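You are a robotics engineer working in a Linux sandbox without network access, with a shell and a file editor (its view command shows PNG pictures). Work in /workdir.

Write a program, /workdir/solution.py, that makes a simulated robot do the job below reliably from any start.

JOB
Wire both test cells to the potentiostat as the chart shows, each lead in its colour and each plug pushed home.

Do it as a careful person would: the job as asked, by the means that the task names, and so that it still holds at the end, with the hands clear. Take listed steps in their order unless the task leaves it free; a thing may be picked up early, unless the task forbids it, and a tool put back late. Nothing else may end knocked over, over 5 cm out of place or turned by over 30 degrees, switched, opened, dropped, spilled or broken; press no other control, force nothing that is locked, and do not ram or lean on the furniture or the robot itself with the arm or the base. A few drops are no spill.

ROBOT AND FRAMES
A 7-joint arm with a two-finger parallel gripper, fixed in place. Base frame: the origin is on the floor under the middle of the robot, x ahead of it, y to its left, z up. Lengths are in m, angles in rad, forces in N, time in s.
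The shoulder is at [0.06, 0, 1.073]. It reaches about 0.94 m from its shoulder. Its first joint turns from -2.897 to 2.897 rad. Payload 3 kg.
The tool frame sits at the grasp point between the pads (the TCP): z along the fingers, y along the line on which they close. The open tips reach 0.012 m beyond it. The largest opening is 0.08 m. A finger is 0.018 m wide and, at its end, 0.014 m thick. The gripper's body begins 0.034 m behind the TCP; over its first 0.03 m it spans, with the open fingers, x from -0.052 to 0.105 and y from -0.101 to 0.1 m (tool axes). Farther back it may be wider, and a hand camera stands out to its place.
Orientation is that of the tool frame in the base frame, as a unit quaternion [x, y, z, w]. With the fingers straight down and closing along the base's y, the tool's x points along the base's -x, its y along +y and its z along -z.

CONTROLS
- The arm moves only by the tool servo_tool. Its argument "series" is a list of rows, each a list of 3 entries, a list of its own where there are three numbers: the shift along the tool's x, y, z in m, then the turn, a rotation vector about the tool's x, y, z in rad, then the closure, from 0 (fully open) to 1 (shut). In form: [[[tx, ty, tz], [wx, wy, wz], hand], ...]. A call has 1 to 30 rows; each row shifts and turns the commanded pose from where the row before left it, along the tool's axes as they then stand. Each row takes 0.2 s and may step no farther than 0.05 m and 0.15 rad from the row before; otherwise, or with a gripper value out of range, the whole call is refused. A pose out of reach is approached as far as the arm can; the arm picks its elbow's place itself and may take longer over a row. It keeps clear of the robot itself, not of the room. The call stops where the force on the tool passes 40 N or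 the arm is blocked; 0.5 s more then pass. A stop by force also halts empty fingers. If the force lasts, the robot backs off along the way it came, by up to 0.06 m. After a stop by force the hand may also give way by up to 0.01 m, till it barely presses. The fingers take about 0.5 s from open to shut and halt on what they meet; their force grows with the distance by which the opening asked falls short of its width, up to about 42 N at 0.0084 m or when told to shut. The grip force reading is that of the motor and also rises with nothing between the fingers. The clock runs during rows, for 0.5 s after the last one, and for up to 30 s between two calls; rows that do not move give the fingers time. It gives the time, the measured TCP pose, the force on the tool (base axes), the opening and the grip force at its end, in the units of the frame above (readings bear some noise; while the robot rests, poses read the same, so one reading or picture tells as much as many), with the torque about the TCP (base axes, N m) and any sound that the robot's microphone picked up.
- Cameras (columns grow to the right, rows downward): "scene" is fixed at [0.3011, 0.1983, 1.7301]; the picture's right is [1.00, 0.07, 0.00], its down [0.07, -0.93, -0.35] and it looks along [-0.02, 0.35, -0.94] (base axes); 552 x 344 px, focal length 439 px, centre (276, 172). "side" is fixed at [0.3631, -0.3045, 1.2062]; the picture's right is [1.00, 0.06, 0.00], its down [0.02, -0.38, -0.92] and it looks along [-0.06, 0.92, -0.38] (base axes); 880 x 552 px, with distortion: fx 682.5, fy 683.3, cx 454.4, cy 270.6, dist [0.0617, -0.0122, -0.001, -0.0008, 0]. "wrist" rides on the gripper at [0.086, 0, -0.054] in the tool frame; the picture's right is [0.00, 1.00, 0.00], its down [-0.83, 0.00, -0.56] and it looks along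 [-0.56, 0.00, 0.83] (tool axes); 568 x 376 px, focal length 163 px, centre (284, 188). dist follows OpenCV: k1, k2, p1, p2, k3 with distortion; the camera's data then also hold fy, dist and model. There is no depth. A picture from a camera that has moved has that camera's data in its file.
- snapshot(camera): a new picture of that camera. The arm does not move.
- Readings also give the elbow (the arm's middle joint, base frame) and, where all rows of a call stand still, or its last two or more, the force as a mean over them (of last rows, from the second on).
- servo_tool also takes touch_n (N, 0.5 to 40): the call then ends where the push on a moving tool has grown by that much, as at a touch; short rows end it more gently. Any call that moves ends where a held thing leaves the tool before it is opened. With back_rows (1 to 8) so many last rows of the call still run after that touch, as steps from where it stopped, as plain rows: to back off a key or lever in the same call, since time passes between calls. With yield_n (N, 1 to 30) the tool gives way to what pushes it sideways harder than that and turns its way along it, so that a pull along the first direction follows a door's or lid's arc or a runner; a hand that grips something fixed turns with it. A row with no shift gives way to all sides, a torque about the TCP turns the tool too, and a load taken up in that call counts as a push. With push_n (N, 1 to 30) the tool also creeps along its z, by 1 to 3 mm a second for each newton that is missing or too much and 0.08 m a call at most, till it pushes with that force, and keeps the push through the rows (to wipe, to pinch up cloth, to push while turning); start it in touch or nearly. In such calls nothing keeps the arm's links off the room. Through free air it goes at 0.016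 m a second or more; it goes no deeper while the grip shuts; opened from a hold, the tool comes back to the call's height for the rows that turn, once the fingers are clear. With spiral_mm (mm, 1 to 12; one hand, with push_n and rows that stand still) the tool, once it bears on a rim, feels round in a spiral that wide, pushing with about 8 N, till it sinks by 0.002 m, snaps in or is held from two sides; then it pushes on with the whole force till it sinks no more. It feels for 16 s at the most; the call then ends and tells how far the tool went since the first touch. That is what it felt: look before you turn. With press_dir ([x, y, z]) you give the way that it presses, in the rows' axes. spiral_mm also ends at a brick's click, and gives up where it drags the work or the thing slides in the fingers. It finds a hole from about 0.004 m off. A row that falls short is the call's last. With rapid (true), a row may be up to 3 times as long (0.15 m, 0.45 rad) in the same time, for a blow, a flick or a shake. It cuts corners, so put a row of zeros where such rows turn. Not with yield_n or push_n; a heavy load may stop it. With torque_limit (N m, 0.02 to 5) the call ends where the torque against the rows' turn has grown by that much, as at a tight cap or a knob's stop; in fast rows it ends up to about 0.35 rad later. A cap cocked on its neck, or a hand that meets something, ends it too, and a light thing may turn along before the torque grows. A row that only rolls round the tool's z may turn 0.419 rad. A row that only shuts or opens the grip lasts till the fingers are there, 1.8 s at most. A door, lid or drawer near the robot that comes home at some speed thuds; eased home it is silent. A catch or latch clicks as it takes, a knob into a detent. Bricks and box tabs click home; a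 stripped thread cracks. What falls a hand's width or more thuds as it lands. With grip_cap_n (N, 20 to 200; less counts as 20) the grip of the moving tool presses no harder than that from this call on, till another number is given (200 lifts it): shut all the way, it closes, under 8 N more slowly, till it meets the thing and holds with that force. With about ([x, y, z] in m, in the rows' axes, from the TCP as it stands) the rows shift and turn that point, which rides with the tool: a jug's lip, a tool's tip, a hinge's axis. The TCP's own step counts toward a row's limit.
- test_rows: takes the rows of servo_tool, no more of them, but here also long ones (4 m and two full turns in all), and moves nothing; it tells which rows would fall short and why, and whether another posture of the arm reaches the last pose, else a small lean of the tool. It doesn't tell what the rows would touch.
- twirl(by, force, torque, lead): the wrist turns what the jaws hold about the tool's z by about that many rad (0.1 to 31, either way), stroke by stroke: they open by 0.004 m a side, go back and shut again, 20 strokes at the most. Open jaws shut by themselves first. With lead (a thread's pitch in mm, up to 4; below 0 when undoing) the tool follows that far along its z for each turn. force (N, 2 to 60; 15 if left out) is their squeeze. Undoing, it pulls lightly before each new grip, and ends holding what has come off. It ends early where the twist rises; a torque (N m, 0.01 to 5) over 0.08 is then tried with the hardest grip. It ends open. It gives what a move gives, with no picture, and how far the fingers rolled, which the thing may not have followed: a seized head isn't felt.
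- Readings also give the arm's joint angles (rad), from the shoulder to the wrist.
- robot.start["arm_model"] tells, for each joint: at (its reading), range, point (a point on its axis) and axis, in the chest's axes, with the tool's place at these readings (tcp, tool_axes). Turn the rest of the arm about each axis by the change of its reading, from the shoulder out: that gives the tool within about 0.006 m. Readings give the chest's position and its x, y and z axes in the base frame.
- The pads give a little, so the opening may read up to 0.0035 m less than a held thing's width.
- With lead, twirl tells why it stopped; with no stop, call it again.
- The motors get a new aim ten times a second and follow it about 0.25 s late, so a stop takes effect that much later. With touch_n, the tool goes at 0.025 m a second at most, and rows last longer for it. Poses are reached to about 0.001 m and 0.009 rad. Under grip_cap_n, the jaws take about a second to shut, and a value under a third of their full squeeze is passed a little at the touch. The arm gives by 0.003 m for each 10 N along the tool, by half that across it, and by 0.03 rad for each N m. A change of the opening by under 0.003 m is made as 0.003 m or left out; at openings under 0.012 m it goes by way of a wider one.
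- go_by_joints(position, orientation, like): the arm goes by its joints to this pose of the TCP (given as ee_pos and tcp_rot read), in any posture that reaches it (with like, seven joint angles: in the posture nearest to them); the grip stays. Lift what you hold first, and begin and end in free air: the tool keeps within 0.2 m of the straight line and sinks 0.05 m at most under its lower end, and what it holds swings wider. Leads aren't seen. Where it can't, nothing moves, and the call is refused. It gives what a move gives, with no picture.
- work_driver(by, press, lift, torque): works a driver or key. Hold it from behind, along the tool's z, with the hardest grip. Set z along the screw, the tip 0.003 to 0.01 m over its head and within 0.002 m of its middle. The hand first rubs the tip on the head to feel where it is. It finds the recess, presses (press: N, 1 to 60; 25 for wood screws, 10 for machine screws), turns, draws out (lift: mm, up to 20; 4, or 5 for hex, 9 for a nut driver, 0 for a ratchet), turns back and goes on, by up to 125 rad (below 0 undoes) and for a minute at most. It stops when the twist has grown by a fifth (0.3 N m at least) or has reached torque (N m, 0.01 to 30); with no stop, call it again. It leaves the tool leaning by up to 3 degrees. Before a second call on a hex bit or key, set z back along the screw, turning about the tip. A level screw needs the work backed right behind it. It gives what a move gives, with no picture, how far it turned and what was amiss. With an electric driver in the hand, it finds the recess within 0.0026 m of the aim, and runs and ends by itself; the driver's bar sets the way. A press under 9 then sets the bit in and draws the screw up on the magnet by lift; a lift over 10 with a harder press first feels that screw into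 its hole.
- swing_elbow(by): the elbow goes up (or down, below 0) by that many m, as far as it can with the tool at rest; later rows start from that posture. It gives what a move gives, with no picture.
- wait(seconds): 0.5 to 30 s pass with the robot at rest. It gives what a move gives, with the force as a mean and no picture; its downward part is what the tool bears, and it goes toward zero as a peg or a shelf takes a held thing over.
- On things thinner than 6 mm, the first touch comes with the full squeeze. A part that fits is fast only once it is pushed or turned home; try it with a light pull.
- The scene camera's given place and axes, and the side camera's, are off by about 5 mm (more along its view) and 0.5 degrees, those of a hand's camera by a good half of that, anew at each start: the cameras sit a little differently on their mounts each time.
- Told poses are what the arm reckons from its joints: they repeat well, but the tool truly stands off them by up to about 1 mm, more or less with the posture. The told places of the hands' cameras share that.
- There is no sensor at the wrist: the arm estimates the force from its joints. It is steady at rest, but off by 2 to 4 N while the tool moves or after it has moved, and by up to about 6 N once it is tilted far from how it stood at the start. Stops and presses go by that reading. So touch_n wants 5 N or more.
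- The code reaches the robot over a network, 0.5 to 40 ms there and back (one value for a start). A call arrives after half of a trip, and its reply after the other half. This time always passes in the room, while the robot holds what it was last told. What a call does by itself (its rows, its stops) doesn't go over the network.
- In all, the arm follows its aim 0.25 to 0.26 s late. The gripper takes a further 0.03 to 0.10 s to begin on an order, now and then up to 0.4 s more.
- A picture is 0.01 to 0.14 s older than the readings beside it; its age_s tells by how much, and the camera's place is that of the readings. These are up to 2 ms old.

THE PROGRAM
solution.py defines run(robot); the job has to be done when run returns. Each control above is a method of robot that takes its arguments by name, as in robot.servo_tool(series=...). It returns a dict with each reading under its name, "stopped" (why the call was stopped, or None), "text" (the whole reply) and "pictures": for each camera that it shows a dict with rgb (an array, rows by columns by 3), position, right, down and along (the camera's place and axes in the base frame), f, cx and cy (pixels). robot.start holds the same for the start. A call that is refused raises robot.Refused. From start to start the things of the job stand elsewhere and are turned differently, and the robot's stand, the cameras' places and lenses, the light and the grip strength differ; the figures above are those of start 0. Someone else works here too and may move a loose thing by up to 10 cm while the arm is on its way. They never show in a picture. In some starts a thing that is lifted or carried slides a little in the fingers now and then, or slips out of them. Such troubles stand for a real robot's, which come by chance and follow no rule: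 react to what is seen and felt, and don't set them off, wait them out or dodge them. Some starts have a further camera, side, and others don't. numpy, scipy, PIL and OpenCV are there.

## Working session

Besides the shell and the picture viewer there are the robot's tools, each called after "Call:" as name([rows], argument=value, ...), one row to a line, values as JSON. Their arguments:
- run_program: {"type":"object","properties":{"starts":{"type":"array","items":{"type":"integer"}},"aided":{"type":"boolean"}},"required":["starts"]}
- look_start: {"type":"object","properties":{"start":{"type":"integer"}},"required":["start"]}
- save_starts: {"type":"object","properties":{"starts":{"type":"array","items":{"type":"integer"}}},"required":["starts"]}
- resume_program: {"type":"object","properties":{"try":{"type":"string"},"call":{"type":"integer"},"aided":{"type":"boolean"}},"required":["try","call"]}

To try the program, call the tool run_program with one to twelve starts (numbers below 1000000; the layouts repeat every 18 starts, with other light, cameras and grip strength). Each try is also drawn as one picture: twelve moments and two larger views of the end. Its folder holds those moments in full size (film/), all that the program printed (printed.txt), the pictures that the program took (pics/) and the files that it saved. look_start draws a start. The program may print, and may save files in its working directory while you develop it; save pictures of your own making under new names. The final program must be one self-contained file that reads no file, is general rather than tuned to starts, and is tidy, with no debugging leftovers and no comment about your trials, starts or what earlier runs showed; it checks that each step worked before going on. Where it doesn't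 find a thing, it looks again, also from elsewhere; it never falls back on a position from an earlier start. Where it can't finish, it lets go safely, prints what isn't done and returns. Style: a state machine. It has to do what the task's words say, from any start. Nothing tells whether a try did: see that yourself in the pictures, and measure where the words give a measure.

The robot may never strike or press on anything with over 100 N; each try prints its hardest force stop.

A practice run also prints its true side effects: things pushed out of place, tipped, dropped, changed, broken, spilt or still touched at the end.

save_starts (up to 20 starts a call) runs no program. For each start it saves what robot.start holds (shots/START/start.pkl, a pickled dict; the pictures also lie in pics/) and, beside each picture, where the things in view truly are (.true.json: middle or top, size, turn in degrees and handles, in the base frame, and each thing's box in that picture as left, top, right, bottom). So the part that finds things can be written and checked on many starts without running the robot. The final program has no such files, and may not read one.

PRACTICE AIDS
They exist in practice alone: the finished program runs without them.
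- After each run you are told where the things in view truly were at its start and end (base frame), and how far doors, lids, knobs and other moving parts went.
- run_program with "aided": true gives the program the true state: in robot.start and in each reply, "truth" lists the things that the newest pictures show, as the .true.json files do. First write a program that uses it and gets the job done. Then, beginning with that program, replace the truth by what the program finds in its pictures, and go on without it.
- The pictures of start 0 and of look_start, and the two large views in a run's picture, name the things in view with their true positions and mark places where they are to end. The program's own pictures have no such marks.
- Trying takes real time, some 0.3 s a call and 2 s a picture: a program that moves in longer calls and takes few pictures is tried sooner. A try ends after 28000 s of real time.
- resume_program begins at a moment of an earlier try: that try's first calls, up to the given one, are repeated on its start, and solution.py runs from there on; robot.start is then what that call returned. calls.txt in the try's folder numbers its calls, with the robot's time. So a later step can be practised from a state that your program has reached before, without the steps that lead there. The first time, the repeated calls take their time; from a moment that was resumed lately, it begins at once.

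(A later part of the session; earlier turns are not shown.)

Call:
run_program(starts=[2002,2003,2004,2005,2006,2007,2008,2009,2010,2013,2014,2015])

```text
start 2002: the program ran to its end; ended at 917 s after 513 calls; force stops 0; side effects: none; picture: runs/056_start2002/film.png
truly, at the start (base frame, m): green lead middle [0.063, 0.5, 0.739]; green plug middle [0.12, 0.597, 0.743], turned -47.0 degrees; green plug middle [0.161, 0.553, 0.743], turned -47.0 degrees; blue lead middle [0.183, 0.499, 0.739]; blue plug middle [0.22, 0.605, 0.743], turned -35.0 degrees; blue plug middle [0.269, 0.57, 0.743], turned -35.0 degrees; red lead middle [0.081, 0.625, 0.739]; red plug middle [0.103, 0.735, 0.743], turned -27.0 degrees; red plug middle [0.156, 0.708, 0.743], turned -27.0 degrees; green lead middle [0.355, 0.215, 0.739]; green plug middle [0.429, 0.299, 0.743], turned -57.0 degrees; green plug middle [0.462, 0.249, 0.743], turned -57.0 degrees; blue lead middle [0.238, 0.442, 0.739]; blue plug middle [0.293, 0.54, 0.743], turned -45.0 degrees; blue plug middle [0.336, 0.497, 0.743], turned -45.0 degrees; red lead middle [0.392, 0.329, 0.739]
truly, at the end (base frame, m): green lead middle [0.146, 0.651, 0.757]; green plug middle [0.165, 0.773, 0.78], turned -45.0 degrees; green plug middle [0.267, 0.67, 0.78], turned -45.0 degrees; blue lead middle [0.153, 0.659, 0.762]; blue plug middle [0.136, 0.801, 0.78], turned -45.0 degrees; blue plug middle [0.295, 0.642, 0.78], turned -45.0 degrees; red lead middle [0.195, 0.616, 0.778]; red plug middle [0.324, 0.614, 0.78], turned -45.0 degrees; red plug middle [0.193, 0.744, 0.78], turned -45.0 degrees; green lead middle [0.381, 0.432, 0.774]; green plug middle [0.511, 0.426, 0.78], turned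 -45.0 degrees; green plug middle [0.38, 0.557, 0.78], turned -45.0 degrees; blue lead middle [0.427, 0.392, 0.77]; blue plug middle [0.568, 0.37, 0.78], turned -45.0 degrees; blue plug middle [0.409, 0.529, 0.78], turned -45.0 degrees; red lead middle [0.424, 0.373, 0.758]
A plug had to be drawn clear first.
Both cells are wired and all plugs are home.

start 2003: the program ran to its end; ended at 804 s after 470 calls; force stops 2, the hardest at 40 N; side effects: none; picture: runs/056_start2003/film.png
truly, at the start (base frame, m): green lead middle [0.108, 0.573, 0.739]; green plug middle [0.201, 0.635, 0.743], turned -72.0 degrees; green plug middle [0.22, 0.578, 0.743], turned -72.0 degrees; blue lead middle [0.232, 0.488, 0.739]; blue plug middle [0.306, 0.572, 0.743], turned -57.0 degrees; blue plug middle [0.339, 0.521, 0.743], turned -57.0 degrees; red lead middle [0.051, 0.666, 0.739]; red plug middle [0.103, 0.766, 0.743], turned -43.0 degrees; red plug middle [0.146, 0.725, 0.743], turned -43.0 degrees; green lead middle [0.477, 0.196, 0.739]; green plug middle [0.544, 0.286, 0.743], turned -53.0 degrees; green plug middle [0.581, 0.238, 0.743], turned -53.0 degrees; blue lead middle [0.325, 0.345, 0.739]; blue plug middle [0.345, 0.456, 0.743], turned -25.0 degrees; blue plug middle [0.399, 0.43, 0.743], turned -28.0 degrees; red lead middle [0.412, 0.328, 0.739]
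truly, at the end (base frame, m): green lead middle [0.181, 0.616, 0.758]; green plug middle [0.2, 0.737, 0.78], turned -45.0 degrees; green plug middle [0.303, 0.635, 0.78], turned -45.0 degrees; blue lead middle [0.188, 0.623, 0.764]; blue plug middle [0.172, 0.766, 0.78], turned -45.0 degrees; blue plug middle [0.331, 0.607, 0.78], turned -45.0 degrees; red lead middle [0.231, 0.582, 0.778]; red plug middle [0.359, 0.578, 0.78], turned -45.0 degrees; red plug middle [0.228, 0.709, 0.78], turned -45.0 degrees; green lead middle [0.42, 0.394, 0.777]; green plug middle [0.547, 0.391, 0.78], turned -45.0 degrees; green plug middle [0.416, 0.522, 0.78], turned -45.0 degrees; blue lead middle [0.46, 0.35, 0.763]; blue plug middle [0.444, 0.493, 0.78], turned -44.0 degrees; blue plug middle [0.603, 0.334, 0.78], turned -45.0 degrees; red lead middle [0.452, 0.344, 0.758]
Both cells are wired and all plugs are home.

start 2004: the program ran to its end; ended at 1075 s after 591 calls; force stops 0; side effects: none; picture: runs/056_start2004/film.png
truly, at the start (base frame, m): green lead middle [0.375, 0.536, 0.739]; green plug middle [0.487, 0.527, 0.743], turned -111.0 degrees; green plug middle [0.466, 0.47, 0.743], turned -111.0 degrees; blue lead middle [0.432, 0.352, 0.739]; blue plug middle [0.533, 0.402, 0.743], turned -79.0 degrees; blue plug middle [0.544, 0.343, 0.743], turned -79.0 degrees; red lead middle [0.423, 0.692, 0.739]; red plug middle [0.529, 0.656, 0.743], turned -124.0 degrees; red plug middle [0.495, 0.606, 0.743], turned -124.0 degrees; green lead middle [0.474, -0.035, 0.739]; green plug middle [0.566, 0.028, 0.743], turned -71.0 degrees; green plug middle [0.585, -0.029, 0.743], turned -71.0 degrees; blue lead middle [0.397, 0.216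, 0.739]; blue plug middle [0.498, 0.265, 0.743], turned -80.0 degrees; blue plug middle [0.508, 0.206, 0.743], turned -80.0 degrees; red lead middle [0.37, 0.142, 0.739]
truly, at the end (base frame, m): green lead middle [0.513, 0.508, 0.758]; green plug middle [0.613, 0.58, 0.78], turned -90.0 degrees; green plug middle [0.613, 0.435, 0.78], turned -90.0 degrees; blue lead middle [0.523, 0.508, 0.765]; blue plug middle [0.613, 0.62, 0.78], turned -90.0 degrees; blue plug middle [0.613, 0.395, 0.78], turned -90.0 degrees; red lead middle [0.525, 0.449, 0.779]; red plug middle [0.613, 0.355, 0.78], turned -90.0 degrees; red plug middle [0.613, 0.54, 0.78], turned -90.0 degrees; green lead middle [0.525, 0.181, 0.779]; green plug middle [0.613, 0.09, 0.78], turned -90.0 degrees; green plug middle [0.613, 0.275, 0.78], turned -90.0 degrees; blue lead middle [0.523, 0.123, 0.764]; blue plug middle [0.613, 0.235, 0.78], turned -90.0 degrees; blue plug middle [0.613, 0.01, 0.78], turned -91.0 degrees; red lead middle [0.513, 0.123, 0.758]
A plug had to be drawn clear first.
The fingers met something on their way.
The plug does not sit in the fingers as it should.
Both cells are wired and all plugs are home.

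start 2005: the program ran to its end; ended at 768 s after 440 calls; force stops 0; side effects: none; picture: runs/056_start2005/film.png
truly, at the start (base frame, m): green lead middle [0.402, 0.435, 0.739]; green plug middle [0.497, 0.496, 0.743], turned -73.0 degrees; green plug middle [0.514, 0.438, 0.743], turned -73.0 degrees; blue lead middle [0.496, 0.387, 0.739]; blue plug middle [0.61, 0.403, 0.743], turned -104.0 degrees; blue plug middle [0.595, 0.345, 0.743], turned -104.0 degrees; red lead middle [0.458, 0.639, 0.739]; red plug middle [0.569, 0.658, 0.743], turned -96.0 degrees; red plug middle [0.563, 0.598, 0.743], turned -96.0 degrees; green lead middle [0.443, -0.016, 0.739]; green plug middle [0.546, 0.028, 0.743], turned -83.0 degrees; green plug middle [0.553, -0.032, 0.743], turned -83.0 degrees; blue lead middle [0.452, 0.206, 0.739]; blue plug middle [0.547, 0.266, 0.743], turned -73.0 degrees; blue plug middle [0.564, 0.209, 0.743], turned -73.0 degrees; red lead middle [0.506, 0.121, 0.739]
truly, at the end (base frame, m): green lead middle [0.563, 0.509, 0.758]; green plug middle [0.663, 0.58, 0.78], turned -90.0 degrees; green plug middle [0.663, 0.435, 0.78], turned -90.0 degrees; blue lead middle [0.574, 0.506, 0.764]; blue plug middle [0.663, 0.62, 0.78], turned -90.0 degrees; blue plug middle [0.663, 0.395, 0.78], turned -91.0 degrees; red lead middle [0.576, 0.448, 0.778]; red plug middle [0.663, 0.355, 0.78], turned -90.0 degrees; red plug middle [0.663, 0.54, 0.78], turned -90.0 degrees; green lead middle [0.574, 0.182, 0.779]; green plug middle [0.663, 0.09, 0.78], turned -90.0 degrees; green plug middle [0.663, 0.275, 0.78], turned -90.0 degrees; blue lead middle [0.573, 0.123, 0.764]; blue plug middle [0.663, 0.235, 0.78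], turned -90.0 degrees; blue plug middle [0.663, 0.01, 0.78], turned -90.0 degrees; red lead middle [0.562, 0.123, 0.758]
Both cells are wired and all plugs are home.

start 2006: the program ran to its end; ended at 919 s after 542 calls; force stops 0; side effects: none; picture: runs/056_start2006/film.png
truly, at the start (base frame, m): green lead middle [0.434, 0.536, 0.74]; green plug middle [0.545, 0.52, 0.743], turned -114.0 degrees; green plug middle [0.52, 0.465, 0.743], turned -114.0 degrees; blue lead middle [0.406, 0.392, 0.739]; blue plug middle [0.518, 0.4, 0.743], turned -102.0 degrees; blue plug middle [0.506, 0.341, 0.743], turned -102.0 degrees; red lead middle [0.367, 0.554, 0.739]; red plug middle [0.44, 0.639, 0.743], turned -56.0 degrees; red plug middle [0.474, 0.589, 0.743], turned -56.0 degrees; green lead middle [0.402, 0.058, 0.739]; green plug middle [0.51, 0.028, 0.743], turned -122.0 degrees; green plug middle [0.479, -0.023, 0.743], turned -122.0 degrees; blue lead middle [0.434, 0.231, 0.74]; blue plug middle [0.538, 0.28, 0.743], turned -78.0 degrees; blue plug middle [0.542, 0.224, 0.743], turned -76.0 degrees; red lead middle [0.446, 0.159, 0.74]
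truly, at the end (base frame, m): green lead middle [0.513, 0.507, 0.757]; green plug middle [0.613, 0.58, 0.78], turned -90.0 degrees; green plug middle [0.613, 0.435, 0.78], turned -90.0 degrees; blue lead middle [0.525, 0.507, 0.761]; blue plug middle [0.613, 0.62, 0.78], turned -90.0 degrees; blue plug middle [0.613, 0.395, 0.78], turned -90.0 degrees; red lead middle [0.52, 0.45, 0.769]; red plug middle [0.613, 0.355, 0.78], turned -90.0 degrees; red plug middle [0.613, 0.54, 0.78], turned -90.0 degrees; green lead middle [0.524, 0.183, 0.779]; green plug middle [0.613, 0.09, 0.78], turned -90.0 degrees; green plug middle [0.613, 0.275, 0.78], turned -90.0 degrees; blue lead middle [0.524, 0.123, 0.764]; blue plug middle [0.613, 0.235, 0.78], turned -90.0 degrees; blue plug middle [0.613, 0.01, 0.78], turned -90.0 degrees; red lead middle [0.513, 0.12, 0.758]
A plug had to be drawn clear first.
The fingers did not shut on the plug alone.
The fingers met something on their way.
The fingers did not shut on the plug alone.
Both cells are wired and all plugs are home.

start 2007: the program ran to its end; ended at 951 s after 539 calls; force stops 0; side effects: none; picture: runs/056_start2007/film.png
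truly, at the start (base frame, m): green lead middle [0.587, 0.058, 0.739]; green plug middle [0.679, -0.007, 0.743], turned -141.0 degrees; green plug middle [0.632, -0.045, 0.743], turned -141.0 degrees; blue lead middle [0.562, -0.074, 0.739]; blue plug middle [0.668, -0.112, 0.743], turned -125.0 degrees; blue plug middle [0.634, -0.161, 0.743], turned -125.0 degrees; red lead middle [0.696, 0.113, 0.739]; red plug middle [0.801, 0.073, 0.743], turned -126.0 degrees; red plug middle [0.765, 0.025, 0.743], turned -126.0 degrees; green lead middle [0.238, -0.34, 0.739]; green plug middle [0.347, -0.368, 0.743], turned -120.0 degrees; green plug middle [0.316, -0.42, 0.743], turned -120.0 degrees; blue lead middle [0.451, -0.185, 0.739]; blue plug middle [0.561, -0.201, 0.743], turned -113.0 degrees; blue plug middle [0.541, -0.253, 0.743], turned -114.0 degrees; red lead middle [0.344, -0.309, 0.74]
truly, at the end (base frame, m): green lead middle [0.686, -0.039, 0.758]; green plug middle [0.808, -0.059, 0.78], turned -135.0 degrees; green plug middle [0.706, -0.161, 0.78], turned -135.0 degrees; blue lead middle [0.694, -0.046, 0.764]; blue plug middle [0.836, -0.03, 0.78], turned -135.0 degrees; blue plug middle [0.677, -0.189, 0.78], turned -136.0 degrees; red lead middle [0.653, -0.09, 0.779]; red plug middle [0.649, -0.218, 0.78], turned -135.0 degrees; red plug middle [0.78, -0.087, 0.78], turned -135.0 degrees; green lead middle [0.465, -0.277, 0.777]; green plug middle [0.462, -0.405, 0.78], turned -135.0 degrees; green plug middle [0.592, -0.274, 0.78], turned -134.0 degrees; blue lead middle [0.422, -0.319, 0.763]; blue plug middle [0.564, -0.303, 0.78], turned -135.0 degrees; blue plug middle [0.405, -0.462, 0.78], turned -135.0 degrees; red lead middle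 [0.424, -0.321, 0.763]
Both cells are wired and all plugs are home.

start 2008: the program ran to its end; ended at 1031 s after 609 calls; force stops 0; side effects: none; picture: runs/056_start2008/film.png
truly, at the start (base frame, m): green lead middle [0.008, 0.5, 0.739]; green plug middle [0.029, 0.611, 0.743], turned -26.0 degrees; green plug middle [0.082, 0.584, 0.743], turned -26.0 degrees; blue lead middle [0.15, 0.506, 0.739]; blue plug middle [0.179, 0.615, 0.743], turned -31.0 degrees; blue plug middle [0.231, 0.584, 0.743], turned -31.0 degrees; red lead middle [-0.108, 0.66, 0.739]; red plug middle [-0.028, 0.739, 0.743], turned -61.0 degrees; red plug middle [0.001, 0.686, 0.743], turned -61.0 degrees; green lead middle [0.27, 0.222, 0.739]; green plug middle [0.36, 0.289, 0.743], turned -69.0 degrees; green plug middle [0.381, 0.233, 0.743], turned -69.0 degrees; blue lead middle [0.201, 0.45, 0.743]; blue plug middle [0.255, 0.548, 0.743], turned -45.0 degrees; blue plug middle [0.298, 0.506, 0.743], turned -45.0 degrees; red lead middle [0.19, 0.321, 0.739]
truly, at the end (base frame, m): green lead middle [0.074, 0.651, 0.759]; green plug middle [0.094, 0.773, 0.78], turned -45.0 degrees; green plug middle [0.197, 0.67, 0.78], turned -45.0 degrees; blue lead middle [0.083, 0.66, 0.76]; blue plug middle [0.066, 0.801, 0.78], turned -45.0 degrees; blue plug middle [0.225, 0.642, 0.78], turned -45.0 degrees; red lead middle [0.126, 0.618, 0.778]; red plug middle [0.253, 0.614, 0.78], turned -45.0 degrees; red plug middle [0.122, 0.744, 0.78], turned -45.0 degrees; green lead middle [0.311, 0.433, 0.774]; green plug middle [0.44, 0.426, 0.78], turned -45.0 degrees; green plug middle [0.31, 0.557, 0.78], turned -45.0 degrees; blue lead middle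 [0.356, 0.387, 0.759]; blue plug middle [0.338, 0.529, 0.78], turned -45.0 degrees; blue plug middle [0.497, 0.37, 0.78], turned -46.0 degrees; red lead middle [0.393, 0.375, 0.805]
A plug had to be drawn clear first.
The plug stuck before it was home.
Both cells are wired and all plugs are home.

start 2009: the program ran to its end; ended at 852 s after 557 calls; force stops 0; side effects: none; picture: runs/056_start2009/film.png
truly, at the start (base frame, m): green lead middle [0.068, 0.526, 0.739]; green plug middle [0.118, 0.626, 0.743], turned -42.0 degrees; green plug middle [0.163, 0.586, 0.743], turned -42.0 degrees; blue lead middle [0.162, 0.446, 0.739]; blue plug middle [0.2, 0.551, 0.743], turned -36.0 degrees; blue plug middle [0.249, 0.516, 0.743], turned -36.0 degrees; red lead middle [-0.093, 0.554, 0.738]; red plug middle [-0.029, 0.646, 0.743], turned -50.0 degrees; red plug middle [0.01, 0.6, 0.743], turned -50.0 degrees; green lead middle [0.329, 0.177, 0.739]; green plug middle [0.402, 0.262, 0.743], turned -56.0 degrees; green plug middle [0.435, 0.212, 0.743], turned -56.0 degrees; blue lead middle [0.229, 0.333, 0.739]; blue plug middle [0.257, 0.441, 0.743], turned -30.0 degrees; blue plug middle [0.309, 0.411, 0.743], turned -30.0 degrees; red lead middle [0.267, 0.258, 0.739]
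truly, at the end (base frame, m): green lead middle [0.11, 0.616, 0.757]; green plug middle [0.13, 0.737, 0.78], turned -45.0 degrees; green plug middle [0.232, 0.635, 0.78], turned -45.0 degrees; blue lead middle [0.117, 0.624, 0.763]; blue plug middle [0.101, 0.766, 0.78], turned -45.0 degrees; blue plug middle [0.26, 0.607, 0.78], turned -45.0 degrees; red lead middle [0.16, 0.58, 0.777]; red plug middle [0.289, 0.578, 0.78], turned -45.0 degrees; red plug middle [0.158, 0.709, 0.78], turned -45.0 degrees; green lead middle [0.347, 0.392, 0.78]; green plug middle [0.476, 0.391, 0.78], turned -45.0 degrees; green plug middle [0.345, 0.522, 0.78], turned -45.0 degrees; blue lead middle [0.389, 0.35, 0.765]; blue plug middle [0.373, 0.493, 0.78], turned -45.0 degrees; blue plug middle [0.532, 0.334, 0.78], turned -45.0 degrees; red lead middle [0.382, 0.343, 0.759]
A plug had to be drawn clear first.
Both cells are wired and all plugs are home.

start 2010: the program ran to its end; ended at 757 s after 420 calls; force stops 0; side effects: none; picture: runs/056_start2010/film.png
truly, at the start (base frame, m): green lead middle [0.375, 0.466, 0.739]; green plug middle [0.494, 0.473, 0.743], turned -97.0 degrees; green plug middle [0.468, 0.428, 0.743], turned -93.0 degrees; blue lead middle [0.444, 0.341, 0.739]; blue plug middle [0.556, 0.345, 0.743], turned -104.0 degrees; blue plug middle [0.543, 0.286, 0.743], turned -104.0 degrees; red lead middle [0.41, 0.634, 0.739]; red plug middle [0.519, 0.61, 0.743], turned -118.0 degrees; red plug middle [0.492, 0.556, 0.743], turned -118.0 degrees; green lead middle [0.368, 0.035, 0.739]; green plug middle [0.477, 0.01, 0.743], turned -119.0 degrees; green plug middle [0.448, -0.042, 0.743], turned -119.0 degrees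; blue lead middle [0.393, 0.2, 0.739]; blue plug middle [0.499, 0.237, 0.743], turned -86.0 degrees; blue plug middle [0.503, 0.177, 0.743], turned -86.0 degrees; red lead middle [0.454, 0.048, 0.745]
truly, at the end (base frame, m): green lead middle [0.513, 0.457, 0.757]; green plug middle [0.613, 0.53, 0.78], turned -90.0 degrees; green plug middle [0.613, 0.385, 0.78], turned -90.0 degrees; blue lead middle [0.524, 0.458, 0.763]; blue plug middle [0.613, 0.57, 0.78], turned -90.0 degrees; blue plug middle [0.613, 0.345, 0.78], turned -90.0 degrees; red lead middle [0.526, 0.398, 0.777]; red plug middle [0.613, 0.305, 0.78], turned -90.0 degrees; red plug middle [0.613, 0.49, 0.78], turned -90.0 degrees; green lead middle [0.527, 0.134, 0.78]; green plug middle [0.613, 0.04, 0.78], turned -90.0 degrees; green plug middle [0.613, 0.225, 0.78], turned -89.0 degrees; blue lead middle [0.522, 0.07, 0.771]; blue plug middle [0.613, 0.185, 0.78], turned -90.0 degrees; blue plug middle [0.613, -0.04, 0.78], turned -90.0 degrees; red lead middle [0.513, 0.074, 0.762]
Both cells are wired and all plugs are home.

start 2013: the program ran to its end; ended at 825 s after 475 calls; force stops 0; side effects: none; picture: runs/056_start2013/film.png
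truly, at the start (base frame, m): green lead middle [0.078, 0.617, 0.739]; green plug middle [0.154, 0.7, 0.743], turned -58.0 degrees; green plug middle [0.185, 0.649, 0.743], turned -58.0 degrees; blue lead middle [0.169, 0.514, 0.739]; blue plug middle [0.237, 0.604, 0.743], turned -53.0 degrees; blue plug middle [0.273, 0.556, 0.743], turned -53.0 degrees; red lead middle [-0.04, 0.641, 0.739]; red plug middle [0.023, 0.734, 0.743], turned -50.0 degrees; red plug middle [0.062, 0.688, 0.743], turned -50.0 degrees; green lead middle [0.412, 0.268, 0.739]; green plug middle [0.508, 0.325, 0.743], turned -75.0 degrees; green plug middle [0.524, 0.267, 0.743], turned -75.0 degrees; blue lead middle [0.27, 0.365, 0.739]; blue plug middle [0.31, 0.47, 0.743], turned -36.0 degrees; blue plug middle [0.358, 0.434, 0.743], turned -36.0 degrees; red lead middle [0.365, 0.253, 0.74]
truly, at the end (base frame, m): green lead middle [0.145, 0.651, 0.758]; green plug middle [0.165, 0.773, 0.78], turned -45.0 degrees; green plug middle [0.267, 0.67, 0.78], turned -45.0 degrees; blue lead middle [0.153, 0.659, 0.764]; blue plug middle [0.137, 0.801, 0.78], turned -45.0 degrees; blue plug middle [0.296, 0.642, 0.78], turned -45.0 degrees; red lead middle [0.195, 0.617, 0.779]; red plug middle [0.324, 0.614, 0.78], turned -45.0 degrees; red plug middle [0.193, 0.744, 0.78], turned -45.0 degrees; green lead middle [0.383, 0.428, 0.779]; green plug middle [0.511, 0.426, 0.78], turned -45.0 degrees; green plug middle [0.38, 0.557, 0.78], turned -45.0 degrees; blue lead middle [0.425, 0.386, 0.765]; blue plug middle [0.409, 0.529, 0.78], turned -45.0 degrees; blue plug middle [0.568, 0.37, 0.78], turned -45.0 degrees; red lead middle [0.417, 0.378, 0.758]
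The plug does not sit in the fingers as it should.
Both cells are wired and all plugs are home.

start 2014: the program ran to its end; ended at 908 s after 502 calls; force stops 0; side effects: none; picture: runs/056_start2014/film.png
truly, at the start (base frame, m): green lead middle [0.035, 0.484, 0.739]; green plug middle [0.067, 0.592, 0.743], turned -33.0 degrees; green plug middle [0.118, 0.559, 0.743], turned -33.0 degrees; blue lead middle [0.147, 0.501, 0.739]; blue plug middle [0.178, 0.609, 0.743], turned -32.0 degrees; blue plug middle [0.229, 0.578, 0.743], turned -32.0 degrees; red lead middle [0.021, 0.611, 0.739]; red plug middle [0.028, 0.723, 0.743], turned -19.0 degrees; red plug middle [0.085, 0.704, 0.743], turned -19.0 degrees; green lead middle [0.382, 0.173, 0.74]; green plug middle [0.442, 0.269, 0.743], turned -48.0 degrees; green plug middle [0.482, 0.222, 0.743], turned -48.0 degrees; blue lead middle [0.171, 0.398, 0.739]; blue plug middle [0.271, 0.449, 0.743], turned -78.0 degrees; blue plug middle [0.283, 0.39, 0.743], turned -78.0 degrees; red lead middle [0.373, 0.267, 0.739]
truly, at the end (base frame, m): green lead middle [0.11, 0.615, 0.757]; green plug middle [0.129, 0.738, 0.78], turned -45.0 degrees; green plug middle [0.232, 0.635, 0.78], turned -45.0 degrees; blue lead middle [0.116, 0.625, 0.763]; blue plug middle [0.101, 0.766, 0.78], turned -45.0 degrees; blue plug middle [0.26, 0.607, 0.78], turned -45.0 degrees; red lead middle [0.16, 0.582, 0.778]; red plug middle [0.288, 0.578, 0.78], turned -45.0 degrees; red plug middle [0.158, 0.709, 0.78], turned -45.0 degrees; green lead middle [0.348, 0.393, 0.777]; green plug middle [0.476, 0.391, 0.78], turned -45.0 degrees; green plug middle [0.345, 0.522, 0.78], turned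 -45.0 degrees; blue lead middle [0.39, 0.351, 0.763]; blue plug middle [0.373, 0.493, 0.78], turned -45.0 degrees; blue plug middle [0.532, 0.335, 0.78], turned -45.0 degrees; red lead middle [0.382, 0.344, 0.758]
Both cells are wired and all plugs are home.

start 2015: the program ran to its end; ended at 928 s after 503 calls; force stops 0; side effects: none; picture: runs/056_start2015/film.png
truly, at the start (base frame, m): green lead middle [-0.047, 0.545, 0.739]; green plug middle [0.045, 0.609, 0.743], turned -71.0 degrees; green plug middle [0.064, 0.552, 0.743], turned -71.0 degrees; blue lead middle [0.101, 0.502, 0.739]; blue plug middle [0.173, 0.588, 0.743], turned -56.0 degrees; blue plug middle [0.207, 0.539, 0.743], turned -56.0 degrees; red lead middle [-0.097, 0.715, 0.739]; red plug middle [-0.006, 0.781, 0.743], turned -70.0 degrees; red plug middle [0.015, 0.724, 0.743], turned -70.0 degrees; green lead middle [0.358, 0.247, 0.739]; green plug middle [0.396, 0.352, 0.743], turned -36.0 degrees; green plug middle [0.445, 0.317, 0.743], turned -36.0 degrees; blue lead middle [0.24, 0.407, 0.739]; blue plug middle [0.257, 0.517, 0.743], turned -27.0 degrees; blue plug middle [0.312, 0.493, 0.743], turned -24.0 degrees; red lead middle [0.227, 0.353, 0.74]
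truly, at the end (base frame, m): green lead middle [0.075, 0.651, 0.757]; green plug middle [0.094, 0.773, 0.78], turned -45.0 degrees; green plug middle [0.196, 0.67, 0.78], turned -45.0 degrees; blue lead middle [0.082, 0.659, 0.763]; blue plug middle [0.066, 0.801, 0.78], turned -45.0 degrees; blue plug middle [0.225, 0.642, 0.78], turned -46.0 degrees; red lead middle [0.125, 0.618, 0.777]; red plug middle [0.253, 0.614, 0.78], turned -45.0 degrees; red plug middle [0.122, 0.744, 0.78], turned -45.0 degrees; green lead middle [0.313, 0.429, 0.778]; green plug middle [0.44, 0.426, 0.78], turned -45.0 degrees; green plug middle [0.31, 0.557, 0.78], turned -45.0 degrees; blue lead middle [0.354, 0.387, 0.764]; blue plug middle [0.338, 0.529, 0.78], turned -45.0 degrees; blue plug middle [0.497, 0.37, 0.78], turned -45.0 degrees; red lead middle [0.346, 0.379, 0.758]
Both cells are wired and all plugs are home.
```

```bash
cd /workdir; cat dev/ends.py; python dev/ends.py 056; ls runs/056_start2008/film
```

```text
"""ends.py RUN: tile the last survey's picture of the right-hand side for each start of a run."""
import sys, glob, json, cv2, numpy as np
tiles = []
for d in sorted(glob.glob(f'/workdir/runs/{sys.argv[1]}_start*')):
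    js = sorted(glob.glob(d + '/pics/*_wrist.json'), key=lambda p: int(p.split('/')[-1].split('_')[0]))[-11:]
    cams = [json.load(open(j)) for j in js]
    # bench x runs against the picture's right; the higher look nearest the right end
    along = np.array([-np.dot(c['position'], cams[-1]['right']) for c in cams])
    zs = np.array([c['position'][2] for c in cams])
    high = [k for k in range(len(cams)) if zs[k] > zs.max() - 0.01]
    k = max(k for k in high if along[k] > along[high].max() - 0.05)
    im = cv2.imread(js[k][:-4] + 'png')[40:290, 150:420]
    im = cv2.resize(cv2.rotate(im, cv2.ROTATE_180), None, fx=1.6, fy=1.6, interpolation=cv2.INTER_CUBIC)
    cv2.putText(im, d.split('start')[-1], (4, 20), 0, 0.7, (0, 255, 255), 2)
    tiles.append(im)
while len(tiles) % 4: tiles.append(tiles[0] * 0)
cv2.imwrite('/workdir/dev/a.png', np.vstack([np.hstack(tiles[i:i + 4]) for i in range(0, len(tiles), 4)]))
00_0s.png
01_38s.png
02_77s.png
03_119s.png
04_174s.png
05_246s.png
06_312s.png
07_432s.png
08_612s.png
09_760s.png
10_893s.png
11_1031s.png
```

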